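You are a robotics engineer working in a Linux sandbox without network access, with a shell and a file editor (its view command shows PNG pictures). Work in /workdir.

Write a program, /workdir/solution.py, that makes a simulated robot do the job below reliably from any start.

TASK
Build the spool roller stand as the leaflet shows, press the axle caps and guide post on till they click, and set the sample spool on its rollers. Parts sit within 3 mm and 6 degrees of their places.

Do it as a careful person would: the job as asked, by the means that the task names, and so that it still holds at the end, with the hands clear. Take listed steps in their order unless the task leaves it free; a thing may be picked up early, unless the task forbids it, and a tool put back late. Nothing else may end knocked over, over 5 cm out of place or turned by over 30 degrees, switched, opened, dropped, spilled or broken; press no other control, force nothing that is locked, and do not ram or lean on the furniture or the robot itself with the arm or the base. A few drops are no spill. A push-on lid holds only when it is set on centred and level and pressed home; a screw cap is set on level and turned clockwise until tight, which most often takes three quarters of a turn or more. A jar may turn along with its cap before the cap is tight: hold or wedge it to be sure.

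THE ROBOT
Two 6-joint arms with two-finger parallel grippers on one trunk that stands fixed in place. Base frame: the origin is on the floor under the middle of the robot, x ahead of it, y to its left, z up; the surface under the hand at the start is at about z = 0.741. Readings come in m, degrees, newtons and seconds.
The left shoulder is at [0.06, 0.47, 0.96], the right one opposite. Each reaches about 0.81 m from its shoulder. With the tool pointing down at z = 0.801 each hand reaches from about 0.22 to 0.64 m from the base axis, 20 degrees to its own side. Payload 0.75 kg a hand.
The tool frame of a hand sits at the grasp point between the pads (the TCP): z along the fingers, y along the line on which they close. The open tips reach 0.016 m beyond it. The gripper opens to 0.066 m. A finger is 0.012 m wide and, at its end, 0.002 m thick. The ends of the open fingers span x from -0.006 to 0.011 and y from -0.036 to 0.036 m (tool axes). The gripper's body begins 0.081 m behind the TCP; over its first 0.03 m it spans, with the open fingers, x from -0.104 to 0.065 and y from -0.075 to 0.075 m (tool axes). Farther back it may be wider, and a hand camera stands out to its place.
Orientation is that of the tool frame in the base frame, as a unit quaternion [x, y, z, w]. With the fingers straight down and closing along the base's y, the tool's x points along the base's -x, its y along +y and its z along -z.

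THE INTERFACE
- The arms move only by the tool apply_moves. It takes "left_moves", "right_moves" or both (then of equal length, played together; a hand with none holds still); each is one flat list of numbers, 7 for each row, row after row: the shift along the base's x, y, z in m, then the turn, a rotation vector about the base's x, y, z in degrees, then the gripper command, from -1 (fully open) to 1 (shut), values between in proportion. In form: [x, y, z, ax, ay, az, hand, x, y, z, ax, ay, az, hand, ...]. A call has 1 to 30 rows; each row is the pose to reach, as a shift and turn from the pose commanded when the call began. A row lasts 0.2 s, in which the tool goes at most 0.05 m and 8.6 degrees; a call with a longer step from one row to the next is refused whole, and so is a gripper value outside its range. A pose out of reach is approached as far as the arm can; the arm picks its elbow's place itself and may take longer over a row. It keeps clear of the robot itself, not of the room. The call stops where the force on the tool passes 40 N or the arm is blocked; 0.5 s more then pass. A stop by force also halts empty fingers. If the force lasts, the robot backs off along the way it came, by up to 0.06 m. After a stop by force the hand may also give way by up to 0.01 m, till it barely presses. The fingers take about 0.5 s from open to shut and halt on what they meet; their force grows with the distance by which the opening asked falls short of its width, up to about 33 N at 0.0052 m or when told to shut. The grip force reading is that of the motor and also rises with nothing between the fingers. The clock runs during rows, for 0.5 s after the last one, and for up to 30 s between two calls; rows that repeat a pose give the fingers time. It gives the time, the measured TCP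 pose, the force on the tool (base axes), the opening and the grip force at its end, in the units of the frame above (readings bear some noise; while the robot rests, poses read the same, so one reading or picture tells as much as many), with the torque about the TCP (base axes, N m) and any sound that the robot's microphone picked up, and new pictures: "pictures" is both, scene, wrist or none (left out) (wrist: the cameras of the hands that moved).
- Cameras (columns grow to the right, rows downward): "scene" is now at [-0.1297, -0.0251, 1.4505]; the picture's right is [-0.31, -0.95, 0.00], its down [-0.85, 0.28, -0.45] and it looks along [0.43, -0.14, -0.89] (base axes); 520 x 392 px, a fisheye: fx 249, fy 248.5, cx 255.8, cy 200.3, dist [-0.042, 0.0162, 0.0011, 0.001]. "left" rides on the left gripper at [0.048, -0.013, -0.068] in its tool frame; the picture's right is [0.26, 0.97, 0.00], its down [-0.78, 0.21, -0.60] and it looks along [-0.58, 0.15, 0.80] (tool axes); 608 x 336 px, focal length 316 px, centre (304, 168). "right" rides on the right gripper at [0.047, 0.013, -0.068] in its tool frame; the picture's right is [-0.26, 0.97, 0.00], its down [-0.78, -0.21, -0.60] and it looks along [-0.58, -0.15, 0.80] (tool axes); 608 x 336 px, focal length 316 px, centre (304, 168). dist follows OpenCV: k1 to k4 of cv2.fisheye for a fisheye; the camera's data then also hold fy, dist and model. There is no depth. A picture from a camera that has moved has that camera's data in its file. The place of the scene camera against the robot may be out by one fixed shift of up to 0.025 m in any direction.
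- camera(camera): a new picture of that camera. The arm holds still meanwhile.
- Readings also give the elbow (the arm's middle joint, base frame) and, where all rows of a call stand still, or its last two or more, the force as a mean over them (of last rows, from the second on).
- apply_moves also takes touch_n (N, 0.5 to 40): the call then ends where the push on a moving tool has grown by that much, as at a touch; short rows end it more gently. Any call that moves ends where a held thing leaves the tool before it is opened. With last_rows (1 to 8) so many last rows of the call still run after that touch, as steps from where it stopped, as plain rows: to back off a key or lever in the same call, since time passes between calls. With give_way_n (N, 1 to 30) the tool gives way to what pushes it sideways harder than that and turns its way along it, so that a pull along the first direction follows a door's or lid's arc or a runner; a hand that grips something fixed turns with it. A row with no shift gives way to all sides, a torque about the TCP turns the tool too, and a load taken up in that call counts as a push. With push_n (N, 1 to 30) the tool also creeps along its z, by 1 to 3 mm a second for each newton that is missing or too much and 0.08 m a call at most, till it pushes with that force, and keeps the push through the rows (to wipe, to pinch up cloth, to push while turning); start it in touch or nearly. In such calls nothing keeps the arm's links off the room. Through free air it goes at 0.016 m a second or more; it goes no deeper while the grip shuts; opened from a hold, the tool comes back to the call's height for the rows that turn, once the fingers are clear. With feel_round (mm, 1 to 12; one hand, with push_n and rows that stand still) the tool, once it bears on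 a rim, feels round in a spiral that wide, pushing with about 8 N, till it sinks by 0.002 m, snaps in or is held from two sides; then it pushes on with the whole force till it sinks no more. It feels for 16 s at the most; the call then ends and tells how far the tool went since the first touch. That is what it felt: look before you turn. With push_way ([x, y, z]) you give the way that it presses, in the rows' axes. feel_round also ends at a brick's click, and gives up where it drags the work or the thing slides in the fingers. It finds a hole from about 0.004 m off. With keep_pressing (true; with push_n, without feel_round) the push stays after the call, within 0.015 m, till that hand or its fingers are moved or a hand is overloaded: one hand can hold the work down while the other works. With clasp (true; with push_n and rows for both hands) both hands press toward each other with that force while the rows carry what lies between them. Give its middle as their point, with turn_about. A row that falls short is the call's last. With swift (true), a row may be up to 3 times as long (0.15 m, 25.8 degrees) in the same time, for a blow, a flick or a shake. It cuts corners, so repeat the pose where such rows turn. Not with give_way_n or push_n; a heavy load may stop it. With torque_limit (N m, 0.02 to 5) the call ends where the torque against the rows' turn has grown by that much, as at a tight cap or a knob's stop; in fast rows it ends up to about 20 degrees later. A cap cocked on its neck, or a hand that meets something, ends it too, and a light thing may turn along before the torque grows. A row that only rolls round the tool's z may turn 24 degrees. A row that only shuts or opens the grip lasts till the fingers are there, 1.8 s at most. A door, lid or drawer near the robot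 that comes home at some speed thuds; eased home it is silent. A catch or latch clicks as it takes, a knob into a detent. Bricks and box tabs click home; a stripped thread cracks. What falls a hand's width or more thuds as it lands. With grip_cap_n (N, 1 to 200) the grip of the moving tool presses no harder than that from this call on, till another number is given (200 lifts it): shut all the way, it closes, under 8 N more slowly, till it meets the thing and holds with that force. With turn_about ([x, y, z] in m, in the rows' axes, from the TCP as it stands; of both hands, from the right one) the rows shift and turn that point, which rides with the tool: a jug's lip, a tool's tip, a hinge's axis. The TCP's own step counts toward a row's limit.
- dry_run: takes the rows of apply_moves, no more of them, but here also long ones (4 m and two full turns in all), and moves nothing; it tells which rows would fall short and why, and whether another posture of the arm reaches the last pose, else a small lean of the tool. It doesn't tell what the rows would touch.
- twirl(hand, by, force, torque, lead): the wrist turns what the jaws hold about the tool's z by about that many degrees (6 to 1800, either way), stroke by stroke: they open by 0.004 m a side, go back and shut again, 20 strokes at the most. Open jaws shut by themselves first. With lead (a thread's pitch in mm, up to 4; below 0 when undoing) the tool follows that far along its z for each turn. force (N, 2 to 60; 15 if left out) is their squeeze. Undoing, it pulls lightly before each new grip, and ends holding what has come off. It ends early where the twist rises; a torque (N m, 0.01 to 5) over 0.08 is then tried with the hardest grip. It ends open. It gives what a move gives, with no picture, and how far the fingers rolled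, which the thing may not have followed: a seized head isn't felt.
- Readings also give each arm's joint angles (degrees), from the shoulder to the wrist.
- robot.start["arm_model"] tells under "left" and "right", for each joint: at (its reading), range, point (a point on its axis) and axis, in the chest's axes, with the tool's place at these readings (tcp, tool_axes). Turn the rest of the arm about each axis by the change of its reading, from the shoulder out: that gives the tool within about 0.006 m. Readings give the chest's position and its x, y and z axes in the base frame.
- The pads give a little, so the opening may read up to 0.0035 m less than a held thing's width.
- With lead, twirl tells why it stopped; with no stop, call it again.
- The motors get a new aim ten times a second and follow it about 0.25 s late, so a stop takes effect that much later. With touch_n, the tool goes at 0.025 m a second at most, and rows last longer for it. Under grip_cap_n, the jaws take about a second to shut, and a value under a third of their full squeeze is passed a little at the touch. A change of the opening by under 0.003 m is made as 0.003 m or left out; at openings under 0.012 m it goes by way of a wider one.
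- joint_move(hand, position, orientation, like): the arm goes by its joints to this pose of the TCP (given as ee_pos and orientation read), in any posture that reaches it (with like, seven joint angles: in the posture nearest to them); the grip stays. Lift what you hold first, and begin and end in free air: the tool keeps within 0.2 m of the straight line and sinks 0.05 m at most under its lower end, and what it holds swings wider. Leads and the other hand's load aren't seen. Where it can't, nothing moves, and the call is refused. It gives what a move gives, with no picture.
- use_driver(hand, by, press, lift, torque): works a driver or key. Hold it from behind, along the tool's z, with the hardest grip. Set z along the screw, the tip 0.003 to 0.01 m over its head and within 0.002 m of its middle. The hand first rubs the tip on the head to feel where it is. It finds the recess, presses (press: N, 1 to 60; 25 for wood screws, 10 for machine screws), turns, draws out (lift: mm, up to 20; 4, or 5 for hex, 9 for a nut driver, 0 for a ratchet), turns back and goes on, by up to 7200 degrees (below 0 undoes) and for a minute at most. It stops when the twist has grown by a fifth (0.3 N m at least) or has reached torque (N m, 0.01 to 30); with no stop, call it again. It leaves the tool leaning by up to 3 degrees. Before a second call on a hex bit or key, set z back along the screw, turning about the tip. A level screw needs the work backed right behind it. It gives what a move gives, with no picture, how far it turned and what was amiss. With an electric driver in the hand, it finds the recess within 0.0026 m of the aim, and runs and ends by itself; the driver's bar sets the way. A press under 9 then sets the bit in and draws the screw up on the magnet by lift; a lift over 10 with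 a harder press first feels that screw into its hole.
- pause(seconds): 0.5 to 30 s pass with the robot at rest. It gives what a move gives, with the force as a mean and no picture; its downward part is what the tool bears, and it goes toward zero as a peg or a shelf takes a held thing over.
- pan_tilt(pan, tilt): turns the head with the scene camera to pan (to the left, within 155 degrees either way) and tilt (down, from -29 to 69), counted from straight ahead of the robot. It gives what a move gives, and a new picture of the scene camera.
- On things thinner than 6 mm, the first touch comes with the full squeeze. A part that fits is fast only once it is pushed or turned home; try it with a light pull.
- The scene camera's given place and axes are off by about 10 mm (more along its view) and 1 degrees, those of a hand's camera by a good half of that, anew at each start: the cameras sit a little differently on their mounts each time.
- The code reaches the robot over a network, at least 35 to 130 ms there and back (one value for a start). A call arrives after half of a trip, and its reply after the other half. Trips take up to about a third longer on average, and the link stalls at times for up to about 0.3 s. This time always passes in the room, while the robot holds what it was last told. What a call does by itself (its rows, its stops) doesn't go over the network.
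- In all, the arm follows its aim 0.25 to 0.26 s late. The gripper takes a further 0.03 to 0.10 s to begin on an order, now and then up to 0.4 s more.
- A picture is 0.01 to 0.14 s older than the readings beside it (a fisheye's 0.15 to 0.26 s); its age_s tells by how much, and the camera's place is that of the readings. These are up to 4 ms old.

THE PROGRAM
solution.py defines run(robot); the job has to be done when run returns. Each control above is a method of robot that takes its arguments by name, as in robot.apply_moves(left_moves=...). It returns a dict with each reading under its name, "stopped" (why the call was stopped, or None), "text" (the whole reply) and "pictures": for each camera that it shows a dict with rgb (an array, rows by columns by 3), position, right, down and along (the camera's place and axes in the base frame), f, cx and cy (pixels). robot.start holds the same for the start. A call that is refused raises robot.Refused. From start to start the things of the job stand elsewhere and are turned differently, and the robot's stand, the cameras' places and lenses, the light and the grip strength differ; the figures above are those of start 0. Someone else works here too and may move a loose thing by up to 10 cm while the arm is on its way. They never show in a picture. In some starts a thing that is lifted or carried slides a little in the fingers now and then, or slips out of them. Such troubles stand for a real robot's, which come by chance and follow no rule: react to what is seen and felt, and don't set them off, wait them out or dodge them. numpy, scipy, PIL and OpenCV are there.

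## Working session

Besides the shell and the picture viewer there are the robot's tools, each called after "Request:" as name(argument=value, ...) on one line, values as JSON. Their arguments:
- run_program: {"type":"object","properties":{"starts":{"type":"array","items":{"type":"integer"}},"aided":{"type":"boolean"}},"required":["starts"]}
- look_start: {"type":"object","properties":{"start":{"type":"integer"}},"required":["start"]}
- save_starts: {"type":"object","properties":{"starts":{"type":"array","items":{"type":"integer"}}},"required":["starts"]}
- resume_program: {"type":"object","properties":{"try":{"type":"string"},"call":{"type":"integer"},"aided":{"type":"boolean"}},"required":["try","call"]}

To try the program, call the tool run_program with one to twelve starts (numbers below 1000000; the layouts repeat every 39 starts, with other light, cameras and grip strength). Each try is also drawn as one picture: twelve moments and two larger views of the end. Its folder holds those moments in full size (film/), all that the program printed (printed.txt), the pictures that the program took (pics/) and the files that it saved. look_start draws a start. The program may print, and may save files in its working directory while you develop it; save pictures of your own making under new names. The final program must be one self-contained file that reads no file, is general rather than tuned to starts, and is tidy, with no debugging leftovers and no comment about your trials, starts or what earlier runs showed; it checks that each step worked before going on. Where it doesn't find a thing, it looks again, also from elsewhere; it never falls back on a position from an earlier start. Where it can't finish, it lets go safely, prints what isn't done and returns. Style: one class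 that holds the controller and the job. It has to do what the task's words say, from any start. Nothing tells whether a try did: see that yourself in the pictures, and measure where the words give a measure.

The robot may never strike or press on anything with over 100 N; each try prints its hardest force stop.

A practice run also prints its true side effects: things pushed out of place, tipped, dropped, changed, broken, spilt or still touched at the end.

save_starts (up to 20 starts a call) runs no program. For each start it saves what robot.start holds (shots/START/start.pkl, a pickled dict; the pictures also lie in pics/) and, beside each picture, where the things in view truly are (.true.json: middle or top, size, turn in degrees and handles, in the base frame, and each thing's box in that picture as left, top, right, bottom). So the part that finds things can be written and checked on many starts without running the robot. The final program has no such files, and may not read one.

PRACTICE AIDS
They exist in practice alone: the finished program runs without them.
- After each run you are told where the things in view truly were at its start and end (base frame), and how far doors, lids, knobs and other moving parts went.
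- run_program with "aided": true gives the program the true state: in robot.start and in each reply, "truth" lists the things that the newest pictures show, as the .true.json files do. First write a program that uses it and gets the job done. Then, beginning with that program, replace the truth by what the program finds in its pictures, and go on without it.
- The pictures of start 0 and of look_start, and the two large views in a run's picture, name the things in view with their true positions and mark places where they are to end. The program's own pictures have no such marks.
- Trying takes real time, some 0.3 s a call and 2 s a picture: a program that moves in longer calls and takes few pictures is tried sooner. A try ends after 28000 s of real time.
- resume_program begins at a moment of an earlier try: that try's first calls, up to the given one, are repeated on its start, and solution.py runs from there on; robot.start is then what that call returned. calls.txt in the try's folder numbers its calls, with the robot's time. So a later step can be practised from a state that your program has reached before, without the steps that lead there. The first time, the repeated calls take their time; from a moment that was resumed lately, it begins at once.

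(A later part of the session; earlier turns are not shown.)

```bash
cd /workdir && cat src/70_control.py src/72_look.py
```

```text
# ---------------------------------------------------------------- the controller and the job

OPEN = 66
HOLD_DOWN, TABLE_GRIP = 18, 7
PARKED = {side: at(330, y, 1040, Y * 180) for side, y in zip(HANDS, (420, -420))}
ON_TABLE = certainty((20, 20, 0.3, 0.15, 0.15, 10))
ANYHOW = certainty((30, 30, 30, 5, 5, 10))
IN_PLACE = certainty((3, 3, 0.4, 0.2, 0.2, 3))
SLID = certainty((1, 1, 0.01, 0.01, 0.01, 1))
BETWEEN_HANDS = certainty((0.4, 0.4, 0.3, 0.2, 0.2, 0.2))


class Builder:
    """Moves the arms, keeps track of the things on the table and works through the leaflet."""

    def __init__(self, robot):
        self.robot, self.table, self.things, self.fence, self.snaps = robot, 0.741, [], [], 0
        self.base, self.parts, self.outline, self.done = None, [], None, 0
        self.arms = {}
        for side in HANDS:
            picture = robot.start['pictures'][side]
            camera = frame(picture['position'], np.array(picture['along']), picture['down'])
            self.arms[side] = Record(
                side=side, mount=inv(forward(side, read_joints(side, robot.start))) @ camera, pose=np.eye(4),
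                offset=np.zeros(6), sureness=np.diag(np.radians([1, 0.4, 0.6, 2, 1.5, 3]) ** -2),
                bias=np.zeros(6), drag=np.zeros(6), lessons=0, push=np.zeros(6), opening=OPEN,
                load=None, engaged=False)
        self.read(robot.start)

    # ------------------------------------------------------------ moving

    def other(self, arm):
        return self.arms[HANDS[arm.side == 'left']]

    def read(self, reply):
        self.reply = reply
        self.snaps += 'snap' in reply['text'] or 'click' in reply['text']
        for side, arm in self.arms.items():
            before, arm.q = arm.pose, read_joints(side, reply) + arm.offset
            arm.pose, arm.width = forward(side, arm.q), reply[side + '_grip_width']
            if arm.load:
                self.shift(arm.load, arm.pose @ inv(before) @ arm.load.pose)

    def command(self, arm, q, way):
        """The motor angles that bring the soft joints to q against weight, friction and the wanted push."""
        push = arm.push + wrench(Z * (arm.load.kind.weight if arm.load else 0))
        return q - arm.offset + lead(arm.side, q, push) + arm.bias + way * (friction(arm.side, q) + arm.drag)

    def aim_at(self, arm, aim):
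        """Sends the motors to these angles outright, which is more exact than by rows."""
        T = forward(arm.side, aim)
        self.read(self.robot.joint_move(hand=arm.side, position=T[:3, 3].tolist(),
                                        orientation=Rotation.from_matrix(T[:3, :3]).as_quat().tolist(),
                                        like=self.reply[arm.side + '_joint angles']))
        arm.aim = aim

    def anchor(self, arm):
        """Tells an arm to stay where it is, so that later rows start from a known command."""
        arm.push = np.zeros(6)
        self.aim_at(arm, self.command(arm, arm.q, 0))

    def heed_stop(self, arm):
        stopped = self.reply['stopped']
        if stopped:
            self.anchor(arm)
            self.anchor(self.other(arm))
            raise RuntimeError(stopped)

    def send(self, arm, path):
        """Plays motor angles, a row each."""
        for first in range(0, len(path), 30):
            aims = path[first:first + 30]
            steps = np.array([gap(forward(arm.side, arm.aim), forward(arm.side, aim)) for aim in aims])
            rows = np.c_[steps[:, :3], steps[:, 3:] / DEG, np.full(len(aims), 1 - 2 * arm.opening / OPEN)]
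            self.read(self.robot.apply_moves(**{arm.side + '_moves': rows.ravel().tolist()}))
            arm.aim = aims[-1]
            self.heed_stop(arm)

    def hop(self, arm, aim):
        """Makes a short move."""
        try:
            self.aim_at(arm, aim)
            self.heed_stop(arm)
        except self.robot.Refused:
            self.send(arm, np.linspace(arm.aim, aim, 4 + int(row_count(arm.side, arm.aim, aim)))[1:])

    def drive(self, arm, q, free=True):
        """Moves an arm straight to joint angles. In free air, what it misses by teaches its bias and drag."""
        way = np.sign(q - arm.q) * (abs(q - arm.q) > 0.03 * DEG)
        first, last = self.command(arm, arm.q, way), self.command(arm, q, way)
        rows = row_count(arm.side, first, last)
        if rows > 0.1 and abs(first - arm.aim).max() > 0.5 * DEG:
            self.hop(arm, first)
        if rows < 0.5:
            self.hop(arm, last)
        else:
            shares = (1 - np.cos(np.linspace(0, np.pi, 3 + int(1.6 * rows)))) / 2
            self.send(arm, first + np.outer(shares[1:], last - first))
            arm.lessons = 0
        if free:
            arm.lessons += 1
            miss = np.clip(q - arm.q, -0.5 * DEG, 0.5 * DEG) / (min(arm.lessons + 3, 9) if rows < 0.5 else 9)
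            arm.bias += miss * abs(way)
            arm.drag += 0.6 * miss * way

    def joints_for(self, arm, T, focus):
        """Joint angles for a tool pose. A slight change is made without the elbow, and is exact at the focus."""
        q = inverse(arm.side, T)
        if abs(q[2] - arm.q[2]) < 0.8 * DEG:
            rows = jacobian(arm.side, q, focus) * np.repeat([1, 0.03], 3)[:, None]
            q += (arm.q[2] - q[2]) * np.insert(-np.linalg.pinv(np.delete(rows, 2, 1)) @ rows[:, 2], 2, 1)
        return q

    def glide(self, arm, T, stride=15 * MM, within=np.inf, focus=None, free=True):
        """Moves the tool along a line in strides, then corrects till the focus is within so much of its place."""
        focus = apply(T, FINGERTIPS) if focus is None else focus
        start, step = arm.pose, gap(arm.pose, T)
        for share in np.linspace(0, 1, 2 + int(norm(step[:3]) / stride))[1:]:
            U = moved(start, step * share)
            self.drive(arm, self.joints_for(arm, U, focus), free)
        for attempt in range(12):
            if norm(apply(arm.pose @ inv(T), focus) - focus) < within * (1 + attempt / 10):
                break
            self.drive(arm, self.joints_for(arm, T, focus), free)

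    def route(self, arm, goal):
        """Joint angles along the lowest way to a tool pose that touches nothing, or None."""
        loads = placed(self.group(arm.load), inv(arm.pose) @ arm.load.pose) if arm.load else []
        obstacles = self.bodies(arm.load) + self.fence + self.hand(self.other(arm))
        ends = np.array([apply(T, FINGERTIPS) for T in (arm.pose, goal)])
        for height in 0, 0.08, 0.11, 0.15, 0.2, 0.26, 0.32:
            knots = [arm.q, inverse(arm.side, goal)]
            for T in arm.pose, goal:
                rise = self.table + height - T[2, 3]
                if rise > 0:
                    above = pose(rise * (Z + 0.25 * unit(SHOULDER[arm.side] - T[:3, 3]) * [1, 1, 0])) @ T
                    knots.insert(-1, np.clip(inverse(arm.side, above), JOINT_LOW, JOINT_HIGH))
            tools = (forward(arm.side, q) for a, b in zip(knots, knots[1:])
                     for q in np.linspace(a, b, 2 + int(2 * row_count(arm.side, a, b)))[1:])
            if all(is_clear(arm.side, T, round(arm.width / MM), obstacles, self.table,
                            min(15 * MM, 0.2 * norm(ends - apply(T, FINGERTIPS), axis=1).min()), loads) for T in tools):
                return knots[1:]
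        return None

    def travel(self, arm, goal):
        knots = self.route(arm, goal)
        if knots is None:
            raise RuntimeError('there is no free way for the hand')
        for q in knots:
            self.drive(arm, q)

    def park(self, arm):
        """Takes an arm out of the way, after the other one if that one hems it in."""
        other = self.other(arm)
        if norm(gap(arm.pose, PARKED[arm.side])) > 0.05:
            if not other.engaged and not self.route(arm, PARKED[arm.side]):
                self.travel(other, PARKED[other.side])
            self.travel(arm, PARKED[arm.side])

    def set_fingers(self, arm, opening):
        """Opens the fingers to so many millimetres; 0 grips."""
        if opening != arm.opening:
            arm.opening = opening
            self.send(arm, [arm.aim] * 3)

    # ------------------------------------------------------------ what lies where

    def add(self, kind, T=np.eye(4), on=None):
        """Notes a thing, along with what a rack of its kind holds. It counts as lost until it is seen."""
        thing = Record(number=len(self.things), kind=kind, pose=T, on=on, lost=on is None, pressed=False, snapped=False)
        self.things.append(thing)
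        for rider, offset in kind.holds:
            self.add(rider, T @ offset, thing)
        return thing

    def family(self, thing):
        return [thing] + [rider for rider in self.things if rider.on is thing]

    def shift(self, thing, T):
        change = nudge(twist(T)) @ inv(thing.pose)
        for member in self.family(thing):
            member.pose = change @ member.pose

    def group(self, thing):
        """The shapes of a thing and of what lies on it, with their poses in its frame."""
        return [(member.kind.shape, inv(thing.pose) @ member.pose) for member in self.family(thing)]

    def bodies(self, *but):
        """Shape and pose of every thing whose place is known, but for these and what lies on them."""
        return [(thing.kind.shape, thing.pose) for thing in self.things
                if not (thing.on or thing).lost and thing not in but and not (thing.on and thing.on in but)]

    def hand(self, arm):
        return hand_bodies(arm.pose, round(arm.width / MM))

    # ------------------------------------------------------------ looking

    def look(self, arm):
        picture = self.robot.camera(camera=arm.side)['pictures'][arm.side]
        view = make_view(picture['rgb'], arm.pose @ arm.mount, picture['f'], (picture['cx'] - 0.5, picture['cy'] - 0.5))
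        view.fingers, view.q, view.hand = finger_shape(round(arm.width / MM, 1)), arm.q, self.hand(self.other(arm))
        view.hidden = grown(render(view, [(view.fingers, arm.pose)]), 3)
        return view

    def match(self, thing, views, guess, prior, reaches=(16, 12, 8, 5, 3, 2), jolt=np.zeros(6)):
        """Fits a thing and what lies on it to views, with everything else in the way."""
        sights = [(view, self.group(thing), self.bodies(thing) + view.hand) for view in views]
        return fit(sights, guess, prior, reaches, jolt)

    def viewpoints(self, arm, point, distance):
        """Tool poses whose camera sees a point between the fingertips from about so far, and their costs."""
        eye = frame(arm.mount[:3, 3], FINGERTIPS - arm.mount[:3, 3], Y)
        tools, costs = [], []
        for tilt, scale in product((8, 22, 36, 50, 60), (1, 1.25, 1.6, 2.1, 2.8)):
            eyes = turns(Z, 12)[:, None] @ at(turn=Y * (180 - tilt)) @ pose(-Z * distance * scale) @ turns(Z, 12)
            tools.append(pose(point) @ eyes.reshape(-1, 4, 4) @ inv(eye))
            costs.append(0.5 * strain(arm.side, tools[-1]) + ((tilt - 25) / 40) ** 2 + 2 * (scale - 1))
        return np.vstack(tools), np.concatenate(costs)

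    def go_first(self, arm, point, tools, costs, obstacles=()):
        """Travels to the cheapest viewpoint with room around it and a free line of sight; tells whether it did."""
        solid = self.bodies() + self.fence + self.hand(self.other(arm)) + list(obstacles)
        screens = [(shape, inv(T)) for shape, T in solid if not touches(shape, apply(inv(T), [point]), 10 * MM)]
        for T in tools[np.argsort(costs)[:min(400, np.isfinite(costs).sum())]]:
            eye = apply(T, arm.mount[:3, 3])
            if (all(cast(shape, apply(U, eye), apply(U, [point])) > 1 for shape, U in screens)
                    and is_clear(arm.side, T, OPEN, solid, self.table, 25 * MM) and self.route(arm, T)):
                self.travel(arm, T)
                self.set_fingers(arm, OPEN)
                return True
        return False

    def view_of(self, point, distance, along=np.zeros(3), obstacles=()):
        """A view of a point by whichever free hand gets the better one, if possible along this line."""
        options = []
        for arm in [arm for arm in self.arms.values() if not arm.load]:
            tools, costs = self.viewpoints(arm, point, distance)
            costs += 0.1 * norm(inverse(arm.side, tools) - arm.q, axis=1)
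            costs -= 6 * abs(unit((tools @ arm.mount)[:, :3, 3] - point) @ unit(along))
            options.append((arm, tools, costs))
        for arm, tools, costs in sorted(options, key=lambda option: option[2].min()):
            if not self.other(arm).load:
                self.park(self.other(arm))
            if self.go_first(arm, point, tools, costs, obstacles):
                return self.look(arm)
        raise RuntimeError('no camera gets a view of the place')

    def overviews(self):
        """Views from high up: the middle of the table first, then its sides, then all from other angles."""
        for toward, y in product((Z, Z + 0.5 * Y, Z - 0.5 * Y), (0.14, -0.14, 0.42, -0.42)):
            yield self.view_of(np.array([0.42 - 0.1 * abs(y), y, self.table]), 0.42, toward)

    def sightings(self, thing, view, prior=ON_TABLE, rests=1):
        """The fits of a thing to the patches of its colour in a view, the most convincing first."""
        guesses = detect(view, thing.kind, self.group(thing), thing.kind.rests[:rests], self.table,
                         self.bodies(thing) + view.hand)
        guesses = [guess for guess in guesses
                   if not any(touches(shape, apply(inv(T), [guess.pose[:3, 3]]), MM) for shape, T in self.fence)]
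        fits = []
        for guess in guesses[:9]:
            found = self.match(thing, [view], guess.pose, prior)
            found.merit = found.support * found.shown ** 0.25 * guess.overlap ** 0.5
            if found.support > 0.5 and found.shown > 12:
                fits.append(found)
        return sorted(fits, key=lambda found: -found.merit)

    def find(self, thing, views, rests=1):
        """Looks for a thing in views, and takes a sighting for true once a second, closer view bears it out."""
        thing.on, thing.lost, tried = None, True, []
        for view in views:
            for sighting in self.sightings(thing, view, rests=rests):
                point = sighting.pose[:3, 3]
                if any(norm(point - other) < 15 * MM for other in tried):
                    continue
                tried.append(point)
                closer = self.view_of(point, 0.13 + 1.2 * thing.kind.shape.radius)
                fits = [self.match(thing, [closer], sighting.pose, ON_TABLE), *self.sightings(thing, closer, rests=rests)]
                for found in sorted(fits, key=lambda found: -found.support * found.shown ** 0.25):
                    if found.support > 0.6 and found.shown > 15 and norm(found.pose[:3, 3] - point) < 15 * MM:
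                        self.shift(thing, found.pose)
                        thing.lost = False
                        return
        raise RuntimeError(f'the {thing.kind.name} is nowhere to be seen')

    def empty_seats(self, kind):
        """The free seats for a kind of part, on the racks and on the base."""
        seats = [(rack, seat) for rack in self.things for held, seat in rack.kind.holds if held is kind]
        seats += [(self.base, step.seat) for step in STEPS if step.kind is kind and not step.presses]
        return [(holder, seat) for holder, seat in seats
                if all(norm((rider.pose - holder.pose @ seat)[:3, 3]) > 8 * MM for rider in self.family(holder))]

    def lies_in(self, thing, holder, seat, focus=0 * X):
        """Looks at a seat from two sides or more. If the thing is about there, notes just how it lies."""
        outward, views = X * np.sign(apply(seat, focus)[0]), []
        thing.on, thing.pose = holder, holder.pose @ seat
        for toward in Y + 0.6 * outward, -Y + 0.6 * outward, outward:
            view = self.view_of(apply(thing.pose, focus), 0.15 + thing.kind.shape.radius,
                                holder.pose[:3, :3] @ (Z + 0.8 * toward))
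            if not (self.tie(view, holder) if views else self.recheck(holder, [view])):
                raise RuntimeError(f'the {holder.kind.name} does not show where it should be')
            views.append(view)
            if len(views) > 1 and self.recheck(thing, views[-2:], certainty((2, 2, 2, 4, 4, 4))):
                thing.lost = False
                return True
        thing.on, thing.lost = None, True
        return False

    def refind(self, thing):
        """Looks for a thing that is not where it was: in the seats below it, around that place, then everywhere."""
        thing.on, thing.lost = None, True
        point = np.r_[thing.pose[:2, 3], self.table]
        for holder, seat in self.empty_seats(thing.kind):
            if norm((holder.pose @ seat)[:2, 3] - point[:2]) < 40 * MM and self.lies_in(thing, holder, seat):
                return
        nearby = (self.view_of(point, 0.3, toward) for toward in (Z, Z - 0.6 * X))
        self.find(thing, (view for views in (nearby, self.overviews()) for view in views), rests=None)

    def calibrate_camera(self, arm):
        """Finds how the camera sits on the hand from its pictures of the fingers."""
        sights = []
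        for opening in 20, 44, OPEN:
            self.set_fingers(arm, opening)
            view = self.look(arm)
            view.camera, view.hidden = arm.mount, np.zeros_like(view.hidden)
            sights.append((view, [(view.fingers, np.eye(4))], []))
        found = fit(sights, np.eye(4), certainty((5, 5, 5, 0.6, 0.6, 0.6)), (50, 40, 30, 20, 12, 8, 4, 2, 2))
        arm.mount = inv(found.pose) @ arm.mount

    def circle_base(self, arm, distance, height, count):
        """Sees the base from postures as unlike as can be, with the fingertips above a height."""
        self.park(self.other(arm))
        point, seen = self.base.pose[:3, 3], []
        tools, costs = self.viewpoints(arm, point, distance)
        costs[(tools[:, 2, 3] < self.table + height) | (tools[:, 2, 2] > -0.65)] = np.inf
        joints, novelty = inverse(arm.side, tools) * [2, 2, 2, 1, 2, 0.5], np.full(len(tools), 2.0)
        for _ in range(count):
            if self.go_first(arm, point, tools, costs - 2 * novelty):
                novelty = np.minimum(novelty, norm(joints - arm.q * [2, 2, 2, 1, 2, 0.5], axis=1))
                for found in self.sightings(self.base, self.look(arm), ANYHOW)[:1]:
                    if found.support > 0.8:
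                        seen.append(Record(arm=arm, reading=arm.q - arm.offset, base=inv(arm.pose) @ found.pose,
                                           information=found.information))
        return seen

    def calibrate_arms(self, distance, height, count):
        """Finds the joints' offsets and the table's height that make all views of the base agree."""
        for _ in range(3):
            seen = [sight for arm in self.arms.values() for sight in self.circle_base(arm, distance, height, count)]
            if len(seen) >= count:
                offsets, sureness, base, misfit = solve_offsets(list(self.arms.values()), seen)
                if misfit < 2.5 * MM:
                    for arm, offset, sure in zip(self.arms.values(), offsets, sureness):
                        arm.offset, arm.sureness = offset, sure
                    for thing in self.things:
                        thing.pose = pose(Z * (base[2, 3] - self.table)) @ thing.pose
                    self.table = base[2, 3]
                    self.shift(self.base, base)
                    self.read(self.reply)
                    return
            self.find_base()
        raise RuntimeError('the views of the base do not agree')

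    def find_base(self):
        for view in self.overviews():
            for found in self.sightings(self.base, view, ANYHOW):
                if found.support > 0.8 and found.shown > 100:
                    self.shift(self.base, found.pose)
                    self.base.lost = False
                    return
        raise RuntimeError('the base is nowhere to be seen')

    def survey(self):
        """Calibrates cameras and arms, and finds the whole kit."""
        for arm in self.arms.values():
            self.anchor(arm)
            self.park(arm)
            self.calibrate_camera(arm)
        self.base = self.add(BASE)
        self.find_base()
        self.calibrate_arms(0.29, 0.19, 6)
        views = tee(self.overviews(), 5)
        axle_rack, bearing_rack = self.add(AXLE_RACK), self.add(BEARING_RACK)
        self.find(axle_rack, views[0])
        self.find(bearing_rack, views[1])
        behind = frame(Z * self.table + self.base.pose[:3, 3] * [1, 1, 0], Z,
                       np.cross(Z, axle_rack.pose[:3, 3] - bearing_rack.pose[:3, 3]))
        depth = max(apply(inv(behind) @ T, shape.corners)[:, 1].max() for shape, T in self.bodies())
        self.fence = [(LEAFLET, behind @ pose(Y * (depth + 5 * MM)))]
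        for kind, stream in zip((POST, CAP, CAP), views[2:]):
            self.find(self.add(kind), stream)
        for cap in self.things[-2:]:
            if cap.pose[:3, 0] @ behind[:3, 0] < 0:
                cap.pose = cap.pose @ at(turn=Z * 180)
        self.outline = np.vstack([apply(T, shape.corners) for shape, T in self.bodies()])
        for step in STEPS:
            self.parts.append(next(thing for thing in self.things if thing.kind is step.kind and thing not in self.parts))
```

```bash
cd /workdir && cat src/74_handle.py
```

```text
    # ------------------------------------------------------------ handling

    def recheck(self, thing, views, prior=IN_PLACE):
        """Corrects a thing's pose from fresh views. Returns the fit, or None if the thing is not about there.

        Glints and shadows can hold a fit fast, so a poor one is begun again from poses round about.
        """
        count = 50 if thing.kind.shape.radius < 60 * MM else 4
        jolts = np.random.default_rng(0).normal(size=(count, 6)) @ inv(np.linalg.cholesky(prior))
        best = self.match(thing, views, thing.pose, prior, (8, 5, 3, 2))
        for start in [[(24, 16, 12, 8, 5, 3, 2)]] + [[(5, 3, 2), jolt] for jolt in jolts]:
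            if best.support > 0.75 or best.shown < 5:
                break
            found = self.match(thing, views, thing.pose, prior, *start)
            if found.support > best.support + 0.04 and found.shown > 15:
                best = found
        if best.support > 0.5 and best.shown > 15:
            self.shift(thing, best.pose)
            return best
        return None

    def tie(self, view, thing):
        """Corrects the place of a view's camera by a thing that it should show; tells whether it does."""
        known = thing.pose
        found = self.recheck(thing, [view])
        view.camera = known @ inv(thing.pose) @ view.camera
        self.shift(thing, known)
        return bool(found)

    def pick_station(self, thing, *gone):
        return make_station(thing.kind, thing.pose @ thing.kind.alike, LIFT, self.table,
                            self.bodies(thing, *gone) + self.fence)

    def table_station(self, thing, T):
        return make_station(thing.kind, T @ thing.kind.alike, LIFT, self.table, self.bodies(thing) + self.fence)

    def stand(self, stage, base):
        """The bodies of the stand on a base at this pose once so many steps are done, and all other bodies."""
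        built = [(BASE.shape, base)] + [(step.kind.shape, base @ step.seat) for step in STEPS[:stage]]
        return built, self.bodies(self.base, *self.parts[:stage]) + self.fence

    def seat_station(self, number, base):
        """Where a step's part is let go, on a base at this pose."""
        step, (built, around) = STEPS[number], self.stand(number + 1, base)
        return make_station(step.kind, base @ pose(step.way * step.short) @ step.seat @ step.kind.freedom,
                            base[:3, :3] @ step.way * (step.depth + RUN_UP - step.short), self.table, around, built[:-1])

    def backing(self, number, base, pusher, extra=()):
        """How the other hand holds the base against a pusher's hand, or None. The stronger both are, the cheaper."""
        step, side = STEPS[number], HANDS[pusher == 'left']
        plan = choose_touch(side, step.holds, base, sum(self.stand(number + 1, base), list(extra)), self.table)
        if plan:
            line = apply(base, step.seat[:3, 3]), base[:3, :3] @ step.way
            plan.strength = min(strength(pusher, *line), strength(side, *line) + TABLE_GRIP)
            plan.cost += (26 / plan.strength) ** 5
        return plan

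    def pressing(self, number, base, backed):
        """The best hand and grip for pressing a step's part home, with or without backing; or None."""
        plans, obstacles = [], sum(self.stand(max(number, self.done) + 1, base), [])
        for side in HANDS:
            plan = choose_touch(side, STEPS[number].presses, base, obstacles, self.table)
            if plan:
                plan.backing = backed and self.backing(number, base, side, hand_bodies(plan.way[0], OPEN))
                plan.cost += plan.backing.cost if plan.backing else 0
                plans += [plan] * (bool(plan.backing) == backed)
        return min(plans, key=lambda plan: plan.cost, default=None)

    def step_station(self, number, base):
        """A step's seat, with the cost of holding the base added where it has to be held."""
        station = self.seat_station(number, base)
        for costs, side in zip(station.costs, HANDS if STEPS[number].kind is AXLE else ()):
            backing = self.backing(number, base, side)
            costs += backing.cost if backing else np.inf
        return station

    def approach(self, arm, tool):
        """Goes in along the fingers from just behind a tool pose."""
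        arm.engaged = True
        self.glide(arm, tool @ pose(-Z * 18 * MM), within=1.2 * MM)
        self.glide(arm, tool @ pose(-Z * 2 * MM), stride=9 * MM)
        self.glide(arm, tool, within=0.7 * MM)

    def close_on(self, arm, thing, grip):
        self.approach(arm, thing.pose @ grip.tool)
        self.set_fingers(arm, 0)
        if not -4 * MM < arm.width - grip.width < 2 * MM:
            self.release(arm)
            raise RuntimeError(f'the fingers missed the {thing.kind.name}')

    def seize(self, thing, target):
        """Takes hold of a thing with a grip that also serves the target station; returns the arm and the pose there."""
        for _ in range(4):
            if thing.lost:
                self.refind(thing)
            plan = choose_grip(self.pick_station(thing), target)
            if not plan:
                break
            arm = self.arms[plan.side]
            self.shift(thing, plan.poses[0])
            self.park(self.other(arm))
            self.set_fingers(arm, plan.grip.opening)
            self.travel(arm, thing.pose @ plan.grip.tool @ BACK_OFF)
            view = self.look(arm)
            for member in filter(None, (thing.on, thing)):
                if not self.recheck(member, [view]):
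                    self.refind(member)
                    break
            else:
                if norm(gap(plan.poses[0], thing.pose)[:3]) < 8 * MM:
                    self.close_on(arm, thing, plan.grip)
                    arm.load, arm.grip, arm.source, thing.on = thing, plan.grip, (thing.pose, thing.on), None
                    return arm, plan.poses[1]
        raise RuntimeError(f'the {thing.kind.name} cannot be gripped')

    def lift(self, arm):
        self.glide(arm, pose(Z * 4 * MM) @ arm.pose, free=False)
        self.glide(arm, pose(LIFT - Z * 4 * MM) @ arm.pose, free=False)

    def gauge(self, thing, views, prior):
        """Corrects a thing's pose by one view after the other; tells whether any of them shows it."""
        seen = False
        for view in views:
            found = self.recheck(thing, [view], prior)
            if found:
                seen, prior = True, inv(inv(prior + found.information) + inv(BETWEEN_HANDS))
        return seen

    def inspect(self, arm, views):
        """Measures how the load really lies in the fingers; tells whether the views show it."""
        thing = arm.load
        if arm.width < arm.grip.width - 4 * MM:
            raise RuntimeError(f'the {thing.kind.name} slipped out of the fingers')
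        prior = certainty((1.5, 0.5, 1.5, 2, 5, 1.5), thing.pose, arm.pose @ pose(FINGERTIPS))
        return bool(self.recheck(thing, views, prior) or self.gauge(thing, views, prior))

    def holding_at(self, arm, T):
        """The tool pose that brings the load to a pose."""
        return T @ inv(arm.load.pose) @ arm.pose

    def release(self, arm):
        """Lets go of whatever the fingers hold or bear on, and draws them back."""
        self.ease_off()
        arm.load = None
        if arm.width > 2 * MM:
            self.set_fingers(arm, min(OPEN, round(arm.width / MM + 9)))
        self.glide(arm, arm.pose @ BACK_OFF, stride=16 * MM)
        arm.engaged = False

    def set_down(self, arm, T, on=None):
        """Puts the load down on the table or on a rack."""
        thing = arm.load
        self.travel(arm, self.holding_at(arm, pose(LIFT) @ T))
        self.inspect(arm, [self.look(arm)])
        self.glide(arm, self.holding_at(arm, pose(Z * (15 if on else 4) * MM) @ T), within=MM)
        self.glide(arm, self.holding_at(arm, pose(-Z * MM) @ T), stride=6 * MM, free=False)
        self.release(arm)
        self.shift(thing, T)
        thing.on = on

    def move_to_spot(self, thing, T):
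        """Sets a thing down elsewhere on the table."""
        arm, goal = self.seize(thing, self.table_station(thing, T))
        self.lift(arm)
        self.set_down(arm, goal)
        self.confirm(thing)

    def confirm(self, thing):
        """Looks whether a thing on the table is where it should be, and else searches for it."""
        if thing.lost or not self.recheck(thing, [self.view_of(thing.pose[:3, 3], 0.13 + thing.kind.shape.radius)], ON_TABLE):
            self.refind(thing)

    def line_up(self, arm, step, seat):
        """Hovers the load before its seat and measures both with the cameras of both hands."""
        self.travel(arm, self.holding_at(arm, self.base.pose @ pose(step.way * (step.depth + RUN_UP)) @ seat))
        tool = self.holding_at(arm, self.base.pose @ seat)
        way, sight = self.base.pose[:3, :3] @ step.way, tool[:3, :3] @ (FINGERTIPS - arm.mount[:3, 3])
        second = self.view_of(apply(arm.load.pose, step.nose) - way * RUN_UP,
                              0.16 + step.kind.shape.radius, np.cross(way, sight),
                              hand_bodies(tool, OPEN) + hand_bodies(tool @ BACK_OFF, OPEN))
        own = self.look(arm)
        if not self.gauge(self.base, [second, own], IN_PLACE):
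            raise RuntimeError('the base does not show where it should be')
        if not self.inspect(arm, [own] + [second] * self.tie(second, self.base)):
            raise RuntimeError(f'the {step.kind.name} lies askew in the fingers')

    def hold_base(self, backing):
        """Grips the base and presses it onto the table; returns the arm that does."""
        arm = self.arms[backing.side]
        self.reach_for(arm, backing.grip)
        self.close_on(arm, self.base, backing.grip)
        arm.stay = arm.q
        self.brace(arm, 0 * X)
        return arm

    def reach_for(self, arm, grip):
        """Brings an empty hand before a grip on the stand, and sees from there just where the stand is."""
        self.set_fingers(arm, grip.opening)
        self.travel(arm, self.base.pose @ grip.tool @ BACK_OFF)
        if not self.recheck(self.base, [self.look(arm)]):
            raise RuntimeError('the base does not show where it should be')

    def brace(self, arm, force):
        """Has the hand on the base return what the table's friction does not take of a force."""
        arm.push = wrench(unit(force) * max(norm(force) / 2, norm(force) - TABLE_GRIP) - Z * HOLD_DOWN)
        self.drive(arm, arm.stay, free=False)

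    def feed(self, arm, goals, way, limit, helper=None):
        """Pushes the hand in against a way out, toward a pose or till a snap; returns how far it stays short.

        The soft arm would swerve if it were just sent beyond what stops it. So what a stride falls
        short by is turned into a push straight along the way, up to a limit in newtons. Each time
        that the hand is stuck at the limit, it changes over to the next of the goals.
        """
        def miss():
            given = apply(helper.pose - forward(helper.side, helper.stay), FINGERTIPS) * [1, 1, 0] if helper else 0
            return apply(arm.pose - goals[0], FINGERTIPS) - given

        force, stride, trim, snaps = 0, MM, np.zeros(3), self.snaps
        while miss() @ way > 0 and self.snaps == snaps and norm(np.cross(miss(), way)) < 8 * MM:
            if force >= limit:
                if len(goals) == 1 or miss() @ way < 3 * MM:
                    break
                goals = goals[1:]
            before = miss()
            if helper:
                self.brace(helper, way * force)
            arm.push = wrench(-way * force)
            shift = apply(arm.pose - goals[0], FINGERTIPS) - before + way * (before @ way - stride) + trim
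            self.drive(arm, inverse(arm.side, pose(shift) @ goals[0]), free=False)
            gain = (before - miss()) @ way
            print('dbg feed', round(force), len(goals), (self.base.pose[:3, :3].T @ miss() / MM).round(1))
            trim = np.clip(trim - 0.3 * (miss() - way * (miss() @ way)), -3 * MM, 3 * MM)
            lag = stride - gain + 1.5 * MM * (gain < 2.5 * MM)
            force = np.clip(force + min(lag / softness(arm.side, arm.q, way), 2) + 0.5 * (gain < MM), 0, limit)
            stride = np.clip(gain, 0.5 * MM, 4 * MM)
        return miss() @ way

    def squeeze(self, arm, grip, helper, limit):
        """Shuts the fingers like a vice, till a snap or till they get no further.

        The hand follows as the span shrinks. Where the base is held, the arm adds a push of its own
        up to a limit in newtons, and rocks the hand so that an axle that sticks turns a little.
        """
        end, snaps = self.base.pose @ grip.end, self.snaps
        way, trim, push, clamp, stalls, rocks = end[:3, 0], np.zeros(3), 0, 0, 0, 0
        while (self.snaps == snaps or clamp < 12) and arm.width > 38 * MM:
            before, hardest = arm.width, arm.opening < arm.width / MM - 8
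            if not hardest:
                self.set_fingers(arm, arm.opening - 3.2)
            clamp, span = self.reply[arm.side + '_grip_force'], arm.width / MM - 1
            push = min(push + 5, 14 + 2 * rocks, clamp, limit)
            tool = self.base.pose @ grip.at_span(span, 32 if helper and rocks % 2 else 41)
            miss = apply(arm.pose - tool, FINGERTIPS)
            trim = np.clip(trim - 0.5 * (miss - way * (miss @ way)), -3 * MM, 3 * MM)
            tool = pose(way * (miss @ way - 0.7 * MM * bool(helper)) + trim) @ tool
            if helper:
                contacts = np.array([(15 + span, 3.5 * grip.side, 23.5), (14, 13 * grip.side, 11.5)]) * MM
                outer, inner = apply(end, contacts) - apply(tool, FINGERTIPS)
                self.brace(helper, way * push * 1.2)
                arm.push = (wrench(-way * (clamp + push / 2), outer)
                            + wrench(way * (clamp - push / 2) - Z * 0.3 * push, inner))
            self.drive(arm, inverse(arm.side, tool), free=False)
            rocks += hardest and before - arm.width < 2 * MM
            stalls = stalls + 1 if hardest and before - arm.width < 0.25 * MM else 0
            print('dbg vice', round(push), round(clamp), round(arm.width / MM, 1), (end[:3, :3].T @ miss / MM).round())
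            if stalls > (0 if arm.width < 44.2 * MM else 2 if arm.width < 46 * MM else 7) or rocks > 50:
                break
        self.set_fingers(arm, arm.width / MM - 2.5)

    def press_home(self, number, out, backed):
        """Presses a step's part, which stands so far out of its seat, all the way in."""
        step, base = STEPS[number], self.base.pose
        plan = self.pressing(number, base, backed) or self.pressing(number, base, False)
        if not plan:
            raise RuntimeError(f'no hand can press the {step.kind.name} home')
        arm, grip = self.arms[plan.side], plan.grip
        self.park(arm if plan.backing else self.other(arm))
        helper = plan.backing and self.hold_base(plan.backing)
        self.reach_for(arm, grip)
        if step.kind is POST:
            self.approach(arm, self.base.pose @ pose(Z * out) @ grip.tool)
            self.feed(arm, [self.base.pose @ at(z=-12) @ grip.tool], Z, 32)
        else:
            self.approach(arm, self.base.pose @ grip.at_span(min(43.5 + out / MM, 62.5)))
            self.squeeze(arm, grip, helper, plan.backing.strength if helper else 0)
        self.release(arm)
        if helper:
            self.release(helper)

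    def tamp(self, y):
        """Presses down on the roller of a row, so that bearings that have ridden up on the axle settle again."""
        grips = pinches((0, y / MM, 38), X, 0, (-10, 0, 10), spare=0)
        obstacles = sum(self.stand(self.done + 1, self.base.pose), [])
        plans = [choose_touch(side, grips, self.base.pose, obstacles, self.table) for side in HANDS]
        for plan in sorted(filter(None, plans), key=lambda plan: plan.cost + 50 * plan.way[0, 2, 2])[:1]:
            arm = self.arms[plan.side]
            self.park(self.other(arm))
            self.reach_for(arm, plan.grip)
            self.approach(arm, self.base.pose @ plan.grip.tool)
            self.feed(arm, [self.base.pose @ at(z=-8) @ plan.grip.tool], Z, 16)
            self.release(arm)

    def ease_off(self):
        """Takes the push off both hands where they are."""
        holds = [(arm, arm.q, arm.push) for arm in self.arms.values() if arm.push.any()]
        for share, (arm, q, push) in product((0.8, 0.6, 0.4, 0.2, 0), holds):
            arm.push = push * share
            self.drive(arm, q, free=False)

    def advance(self, arm, step, seat, out, **how):
        """Moves the load till it is so far out of its seat; tells whether it got about there."""
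        T = self.base.pose @ pose(step.way * out) @ seat
        self.glide(arm, self.holding_at(arm, T), focus=apply(T, step.nose), **how)
        return (inv(self.base.pose) @ arm.load.pose - seat)[:3, 3] @ step.way < out + 6 * MM

    def offer(self, arm, step, seat):
        """Brings the load's nose exactly before the mouth of its seat."""
        self.advance(arm, step, seat, step.depth + RUN_UP - 2 * MM, within=1.2 * MM)
        self.advance(arm, step, seat, step.depth + 2 * MM, stride=3 * MM, within=0.7 * MM)

    def slip_in(self, arm, number, seat):
        """Puts a load that needs no force into its seat and lets go; tells whether it went in."""
        step = STEPS[number]
        self.offer(arm, step, seat)
        if all(self.advance(arm, step, seat, out, free=False) for out in np.linspace(step.depth, step.short - MM, 4)[1:]):
            arm.load.on = self.base
            self.release(arm)
            return True
        self.advance(arm, step, seat, step.depth + RUN_UP, stride=4 * MM, free=False)
        return False

    def thread(self, arm, number, seat):
        """Pushes an axle through the near bearing and the roller, and lets go; tells whether it found the bore.

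        The other hand holds the base. Where the axle sticks, it is twisted a little to and fro.
        """
        step, known = STEPS[number], self.base.pose
        backing = self.backing(number, known, arm.side)
        if not backing:
            raise RuntimeError('no hand can hold the base')
        helper = self.hold_base(backing)
        self.shift(self.base, known)
        self.recheck(self.base, [self.look(arm)], SLID)
        way, home = self.base.pose[:3, :3] @ step.way, self.base.pose @ seat
        if not arm.load.on:
            self.offer(arm, step, seat)
            if self.feed(arm, [self.holding_at(arm, pose(way * (step.depth - 5 * MM)) @ home)], way, 5, helper) < 2.5 * MM:
                arm.load.on = self.base
        entered = bool(arm.load.on)
        if entered:
            goal = pose(way * step.short) @ home
            twists = [self.holding_at(arm, goal @ at(turn=X * angle)) for angle in (0, 8, 0, -8) * 8]
            arm.load.pose = pose(way * self.feed(arm, twists, way, backing.strength, helper)) @ goal
            arm.load = None
            self.release(arm)
        else:
            self.ease_off()
            self.advance(arm, step, seat, step.depth + RUN_UP, stride=4 * MM, free=False)
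        self.release(helper)
        return entered

    def put_in(self, number):
        """Fetches a step's part and brings it into its seat; where it snags, measures anew and tries again."""
        step, thing = STEPS[number], self.parts[number]
        begun = step.kind is AXLE and thing.on is self.base
        arm, goal = self.seize(thing, self.step_station(number, self.base.pose))
        seat = pose(step.seat[:3, 3], twist(inv(self.base.pose) @ goal)[3:])
        if begun:
            thing.on = self.base
        else:
            self.lift(arm)
        for _ in range(3):
            if not begun:
                self.line_up(arm, step, seat)
            if (self.thread if step.kind is AXLE else self.slip_in)(arm, number, seat):
                return
        raise RuntimeError(f'the {step.kind.name} does not go in')

    def seating(self, number):
        """Sees how far a step's part stands out of its seat. Infinite if it is not in line with it."""
        step, thing = STEPS[number], self.parts[number]
        if thing.on is self.base and self.lies_in(thing, self.base, inv(self.base.pose) @ thing.pose, -0.6 * step.nose):
            T = inv(self.base.pose) @ thing.pose
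            offset, askew = apply(T - step.seat, step.nose), norm(np.cross(T[:3, 0], X))
            print('seat', number, (offset / MM).round(1), round(askew / DEG, 1))
            if norm(np.cross(offset, step.way)) < (7 if step.presses else 2.7) * MM and askew < 12 * DEG:
                return offset @ step.way
        return np.inf
```

```bash
cd /workdir && cat src/76_job.py tools/hook.py tools/ev.py tools/resume.py build.sh; ls runs | tail -12
```

```text
    # ------------------------------------------------------------ the job

    def best_spot(self, numbers):
        """Where on the table the base lets the hands do these steps most easily, or None."""
        picks = {n: self.pick_station(self.parts[n], self.base, *self.parts[:n]) for n in numbers}
        least = {n: choose_grip(picks[n]) for n in numbers}
        numbers = sorted(filter(least.get, numbers), key=lambda n: STEPS[n].kind not in (AXLE, CAP))
        spots = [self.base.pose, *free_spots(BASE, self.outline, self.bodies(self.base), self.table, 0.02, turns(Z, 24))]
        limit, best, bounds = 6, None, np.zeros(len(spots))
        for (k, T), n in product(enumerate(spots), numbers):
            if bounds[k] < limit:
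                bounds[k] = max(bounds[k], grip_costs(picks[n], self.seat_station(n, T)).min() - least[n].cost)
        for k in np.argsort(bounds):
            worst = bounds[k]
            for n in numbers:
                if worst < limit:
                    plan = choose_grip(self.step_station(n, spots[k]), picks[n], limit=limit + least[n].cost)
                    worst = max(worst, plan.cost - least[n].cost) if plan else np.inf
                if worst < limit and STEPS[n].presses:
                    plan = self.pressing(n, spots[k], STEPS[n].kind is AXLE)
                    worst = max(worst, plan.cost) if plan else np.inf
            if worst < limit:
                limit, best = worst - 0.1, spots[k]
        return best

    def bring_within_reach(self, thing, target):
        """If no one grip serves both a thing's place and the target, sets it down where a second grip can."""
        source = self.pick_station(thing)
        direct = choose_grip(source, target)
        limit, best = direct.cost - 3 if direct else np.inf, None
        if limit < 0:
            return
        spots = free_spots(thing.kind, self.outline, self.bodies(thing), self.table, 0.03, turns(Z, 12))
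        stops = [self.table_station(thing, T) for T in spots]
        for stop in sorted(stops, key=lambda stop: grip_costs(source, stop).min() + grip_costs(stop, target).min()):
            first = choose_grip(source, stop, limit=limit - grip_costs(stop, target).min())
            second = first and choose_grip(stop, target, limit=limit - first.cost)
            if second:
                limit, best = first.cost + second.cost - 0.2, stop
        if best:
            self.move_to_spot(thing, best.poses[0])

    def stage_base(self):
        """Puts the base where the hands can do all the steps that remain, or else as many of the next ones as can be."""
        spots = (self.best_spot(range(self.done, end)) for end in range(len(STEPS), self.done, -1))
        spot = next((spot for spot in spots if spot is not None), self.base.pose)
        if spot is not self.base.pose:
            self.bring_within_reach(self.base, self.table_station(self.base, spot))
            self.move_to_spot(self.base, spot)

    def mount(self, number):
        """Looks at how far a step has got and does the next thing that it needs; tells whether it is done."""
        step, thing, out = STEPS[number], self.parts[number], self.seating(number)
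        if thing.snapped or (out < 2.5 * MM and step.kind not in (CAP, POST)):
            if step.kind is AXLE:
                self.tamp(step.seat[1, 3])
            return True
        if out > (step.short + 4.5 * MM if step.kind is AXLE else step.depth - 4 * MM if step.presses else 0):
            self.put_in(number)
            return False
        snaps, again = self.snaps, thing.pressed
        try:
            if step.kind is CAP and again:
                self.press_home(number - 2, 0, True)
            thing.pressed = True
            self.press_home(number, out, step.kind is AXLE or again)
        finally:
            thing.snapped = step.kind is not AXLE and self.snaps > snaps
        return False

    def free_hands(self):
        """Gets both hands clear after a mishap. A part that is still carried goes back where it came from."""
        for arm in sorted(self.arms.values(), key=lambda arm: bool(arm.load)):
            thing = arm.load
            if thing and not thing.on:
                if arm.width > arm.grip.width - 4 * MM:
                    self.set_down(arm, *arm.source)
                else:
                    thing.lost = True
            if arm.engaged:
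                self.release(arm)

    def persist(self, action, tries):
        """Repeats an action till it reports success, clearing up after each mishap."""
        trouble = None
        for _ in range(tries):
            try:
                if trouble:
                    self.free_hands()
                    self.confirm(self.base)
                trouble = None
                if action():
                    return
            except (RuntimeError, self.robot.Refused) as error:
                trouble = error
                print('trouble:', self.done, error)
        raise RuntimeError(trouble or 'it does not go home')

    def prepare(self):
        self.survey()
        self.stage_base()
        self.calibrate_arms(0.2, 0.08, 4)

    def build(self):
        self.prepare()
        for self.done in range(self.done, len(STEPS)):
            self.persist(partial(self.mount, self.done), 7)
        for arm in self.arms.values():
            self.park(arm)


def run(robot):
    Builder(robot).build()


# ======== DEV HOOK
import pickle, time, traceback, sys
np.set_printoptions(precision=2, suppress=True, linewidth=200)
U6 = np.repeat([MM, DEG], 3)
TN = {'roller stand base': BASE, 'bearing rack': BEARING_RACK, 'axle rack': AXLE_RACK, 'filament guide post': POST, 'black axle cap': CAP,
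      'blue bearing': BEARING, 'flanged roller': ROLLER, 'steel axle': AXLE, 'small sample spool': SPOOL}
EV = []; CALLS = []; FITS = []; DRV = []; LAST = Record(truth=None, t=0)
def ev(*a): EV.append(f'{len(CALLS):4d} {LAST.t:6.1f} ' + ' '.join(str(x) for x in a))
class Tap:
    def __init__(s, r): s.r = r; s.start = LAST.start; s.Refused = r.Refused
    def __getattr__(s, n):
        def f(**k):
            try: r = getattr(s.r, n)(**k)
            except s.Refused as e: CALLS.append((n, None, str(e))); ev('REFUSED', e); raise
            CALLS.append((n, None, r)); LAST.t = r.get('time', LAST.t)
            if n == 'camera': tr = r.get('truth'); LAST.truth = tr['things'] if isinstance(tr, dict) else tr
            for l in r['text'].split('\n'):
                if any(w in l.lower() for w in ('sound', 'click', 'thud', 'reach', 'stop', 'heard', 'clear')): ev('TEXT', l[:200])
            return r
        return f
def terr(kind, T):
    c = [t for t in LAST.truth or [] if TN.get(t['name']) is kind]
    if not c: return ''
    t = min(c, key=lambda t: norm(np.array(t['centre']) - T[:3, 3])); p = np.array(t['centre'])
    if kind in (BASE, BEARING_RACK, AXLE_RACK): p[2] = t['foot_top_z'][0]
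    return f"err{((T[:3,3]-p)*1000).round(1)} yaw {np.arctan2(T[1,0],T[0,0])/DEG:.0f}/{t['yaw']} tilt {t['tilt']}"
STATES = {}
KINDS = {k.name: k for k in TN.values()}
def snap(b):
    import io
    class P(pickle.Pickler):
        def persistent_id(s, o): return 'L' if o is LEAFLET else o.name if isinstance(o, Record) and hasattr(o, 'grips') else None
    f = io.BytesIO(); P(f).dump({k: v for k, v in vars(b).items() if k not in ('robot', 'reply', 'heard')}); return f.getvalue()
def unsnap(b, data):
    import io
    class P(pickle.Unpickler):
        def persistent_load(s, n): return LEAFLET if n == 'L' else KINDS[n]
    fresh = b.arms; vars(b).update(P(io.BytesIO(data)).load())
    for t in b.things: vars(t).setdefault('pressed', 0); vars(t).setdefault('snapped', False)
    for h in HANDS: b.arms[h].push = np.zeros(6); vars(b.arms[h]).update({k: v for k, v in vars(fresh[h]).items() if k not in vars(b.arms[h])})
def instrument():
    m0, d0, l0 = Builder.match, Builder.drive, Builder.look
    def look(s, arm):
        v = l0(s, arm); v.call = len(CALLS) - 1; v.side = arm.side; v.tool = arm.pose; v.width = arm.width; return v
    def match(s, thing, views, guess, *a, **k):
        f = m0(s, thing, views, guess, *a, **k); who = sys._getframe(1).f_code.co_name
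        if len(a) > 2: return f
        FITS.append(dict(n=thing.number, views=[(v.call, v.side, v.camera, v.tool, v.width) for v in views], guess=guess, pose=f.pose, a=a, k=k, table=s.table, hands={h: (x.pose, x.width) for h, x in s.arms.items()},
                         things=[(t.kind.name, t.pose, t.on.number if t.on else None, t.lost) for t in s.things]))
        ev('fit' if who != 'sightings' else 'sfit', len(FITS) - 1, who, thing.kind.name, f'{f.support:.2f}/{f.shown:.0f}', 'd', (gap(guess, f.pose) / U6).round(1), terr(thing.kind, f.pose)); return f
    def drive(s, a, q, free=True):
        q0 = a.q; d0(s, a, q, free); h = a.side
        DRV.append((len(CALLS), h, free, q0, q, a.q, np.c_[a.bias, a.drag], a.push.copy(), a.aim + a.offset, sys._getframe(2).f_code.co_name, s.reply[h + '_contact_force'], a.width))
    r0 = Builder.recheck
    def recheck(s, thing, views, *a):
        g, n, k = thing.pose, len(EV), len(FITS); f = r0(s, thing, views, *a); del EV[n:], FITS[k + 1:]
        if f: FITS[k]['pose'] = f.pose
        ev('fit', k, sys._getframe(1).f_code.co_name[:4], thing.kind.name, *([f'{f.support:.2f}/{f.shown:.0f}', 'd', (gap(g, f.pose) / U6).round(1), terr(thing.kind, f.pose)] if f else ['NONE'])); return f
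    Builder.recheck = recheck
    Builder.match, Builder.drive, Builder.look = match, drive, look
    def wrap(n):
        f0 = getattr(Builder, n)
        def f(s, *a, **k):
            if n == 'press_home': STATES.setdefault(f'p{a[0]}', (len(CALLS), snap(s)))
            if n == 'mount': STATES.setdefault(a[0], (len(CALLS), snap(s)))
            ev('>', n, *[x.kind.name if hasattr(x, 'kind') else x.side if hasattr(x, 'side') else x for x in a if isinstance(x, (Record, int, float)) and not hasattr(x, 'tool')]); r = f0(s, *a, **k)
            if n == 'close_on': ev('width', round(a[0].width*1000,1), 'grasp err', (twist(inv(a[1].pose @ a[2].tool) @ a[0].pose) / U6).round(1))
            if n == 'calibrate_arms': ev('cal', s.table, *[x.offset / DEG for x in s.arms.values()], terr(BASE, s.base.pose))
            return r
        setattr(Builder, n, f)
    for n in WRAP:
        if hasattr(Builder, n): wrap(n)
WRAP = 'find refind calibrate_arms seize close_on release mount free_hands move_to_spot press_home tamp line_up verify recover stage_base'.split()
def dump():
    open('ev.txt', 'w').write('\n'.join(EV) + '\n')
    pickle.dump(dict(calls=CALLS, fits=FITS, drv=DRV, states=STATES, start=LAST.start), open('log.pkl', 'wb'))
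_print = print
def print(*a):
    ev('PRINT', *a)
    if not str(a[0]).startswith(('short', 'seat', 'dbg')): _print(*a)
_run = run
def run(robot):
    instrument(); LAST.start = robot.start; t0 = time.time()
    if 'RESUME' in globals():
        Builder.prepare = lambda b: unsnap(b, RESUME)
        LAST.start = dict(robot.pause(seconds=0.5), pictures={h: robot.camera(camera=h)['pictures'][h] for h in HANDS})
    try: _run(Tap(robot))
    except Exception as e: print('EXC', repr(e), [f'{x.name}:{x.lineno}' for x in traceback.extract_tb(e.__traceback__) if x.name != 'f'][2:])
    finally: print(len(CALLS), 'calls', sum(c[0] == 'camera' for c in CALLS), 'pics', LAST.t, 's; real', round(time.time() - t0)); dump()
import sys,glob,re
d=sorted(glob.glob(f'/workdir/runs/{sys.argv[1]}*'))[-1]; lo,hi=(int(sys.argv[2]),int(sys.argv[3])) if len(sys.argv)>3 else (0,10**6); pat=sys.argv[4] if len(sys.argv)>4 else '^(?!sfit)'
for l in open(d+'/ev.txt'):
    p=l.split(None,2)
    if len(p)<3 or not p[0].isdigit() or not lo<=int(p[0])<=hi or not re.search(pat,p[2]): continue
    s=re.sub(r'\s+',' ',p[2]).replace('PRINT ','').replace('recheck ','').replace('[ ','[').replace(' ]',']'); s=re.sub(r'-?0\.(?=[ \]])','0',s); s=re.sub(r'(\d)\.0?(?=[ \]])',r'\1',s); s=re.sub(r'(?<!\d)0\.','.',s); s=re.sub(r'^fit ','f',s); s=s.replace(' tilt 0 ',' ')
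    if 'y' not in sys.argv[5:]: s=re.sub(r' yaw \S+','',s)
    print(p[0],s[:230])
# resume.py RUN step [extra.py]: builds a solution.py that carries on from that step
import sys,glob,pickle,os
d=sorted(glob.glob(f'/workdir/runs/{sys.argv[1]}*'))[-1]; L=pickle.load(open(d+'/log.pkl','rb')); k=sys.argv[2]; n,data=L['states'][int(k) if k.isdigit() else k]
last=int(open(d+'/calls.txt').read().split('\n')[-2].split()[0]); n=last-sum(not isinstance(c[2],str) for c in L['calls'][n:])
open('/tmp/res.py','w').write(f'\n\nRESUME = {data!r}\n'+''.join(open(f).read() for f in sys.argv[3:])); os.system('/workdir/build.sh /tmp/res.py'); print(os.path.basename(d),'call',n)
#!/bin/sh
cd /workdir; if [ "$1" = final ]; then cat src/[0-9]*.py > solution.py; else cat src/[0-9]*.py $1 tools/hook.py > solution.py; fi; python3 -c "import solution"; rm -rf __pycache__
062_start12
063_start12
064_start12
065_start12
066_start12
067_start1
067_start2
067_start3
067_start7
068_start3
069_start3
fake12_
```

```bash
cd /workdir && python3 tools/ev.py 069_start3 | head -40; ls runs/069_start3; sed -n '655,675p' runs/069_start3/calls.txt | cut -c1-150; grep -n -i stop runs/069_start3/calls.txt | head
```

```text
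0 > mount 6 
1 TEXT stops so far: 10, the hardest at 40 N 
2 TEXT stops so far: 10, the hardest at 40 N 
3 f0 lies base .80/568 d [-12.2 -7.3 0 0 0 -2.1] err[.9 .4 .7] 
4 TEXT stops so far: 10, the hardest at 40 N 
5 TEXT stops so far: 10, the hardest at 40 N 
6 f1 tie base .74/450 d [-.1 .8 -.3 .2 .2 0] err[.8 1.2 .4] 
6 f2 lies axle NONE 
7 TEXT stops so far: 10, the hardest at 40 N 
8 TEXT stops so far: 10, the hardest at 40 N 
9 f3 tie base .74/531 d [-.1 .4 -.3 0 -.1 0] err[.8 .9 .4] 
9 f4 lies axle NONE 
9 > seize axle axle 
9 > refind axle 
9 > find axle 
10 TEXT stops so far: 10, the hardest at 40 N 
11 TEXT stops so far: 10, the hardest at 40 N 
13 TEXT stops so far: 10, the hardest at 40 N 
14 TEXT stops so far: 10, the hardest at 40 N 
16 TEXT stops so far: 10, the hardest at 40 N 
17 TEXT stops so far: 10, the hardest at 40 N 
18 f11 find axle .13/176 d [5.9 -2.4 0 0 0 -4.6] err[55.8 57.6 -80.7] tilt 66 
19 TEXT stops so far: 10, the hardest at 40 N 
20 TEXT stops so far: 10, the hardest at 40 N 
21 TEXT stops so far: 10, the hardest at 40 N 
22 TEXT stops so far: 10, the hardest at 40 N 
24 TEXT stops so far: 10, the hardest at 40 N 
25 TEXT stops so far: 10, the hardest at 40 N 
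26 TEXT stops so far: 10, the hardest at 40 N 
27 TEXT stops so far: 10, the hardest at 40 N 
29 TEXT stops so far: 10, the hardest at 40 N 
30 TEXT stops so far: 10, the hardest at 40 N 
31 TEXT stops so far: 10, the hardest at 40 N 
32 TEXT stops so far: 10, the hardest at 40 N 
34 TEXT stops so far: 10, the hardest at 40 N 
35 f18 find axle .32/168 d [-1.5 -7.9 0 0 0 5.7] err[65.3 895.1 -10.7] tilt 90 
36 TEXT stops so far: 10, the hardest at 40 N 
37 TEXT stops so far: 10, the hardest at 40 N 
38 TEXT stops so far: 10, the hardest at 40 N 
39 TEXT stops so far: 10, the hardest at 40 N 
calls.txt
ev.txt
film
film.png
log.pkl
pics
printed.txt
solution.py
655 936.6 s apply_moves
656 937.8 s apply_moves
657 938.7 s joint_move
658 945.2 s apply_moves
659 946.2 s apply_moves
660 947.6 s apply_moves
661 947.6 s camera
662 948.6 s joint_move
663 952.8 s apply_moves
664 952.9 s camera
665 953.9 s pause
666 954.0 s camera
667 954.1 s camera
668 955.0 s joint_move
669 959.2 s apply_moves
670 959.2 s camera
671 960.4 s joint_move
672 964.6 s apply_moves
673 964.6 s camera
674 966.7 s joint_move
675 968.9 s apply_moves
```

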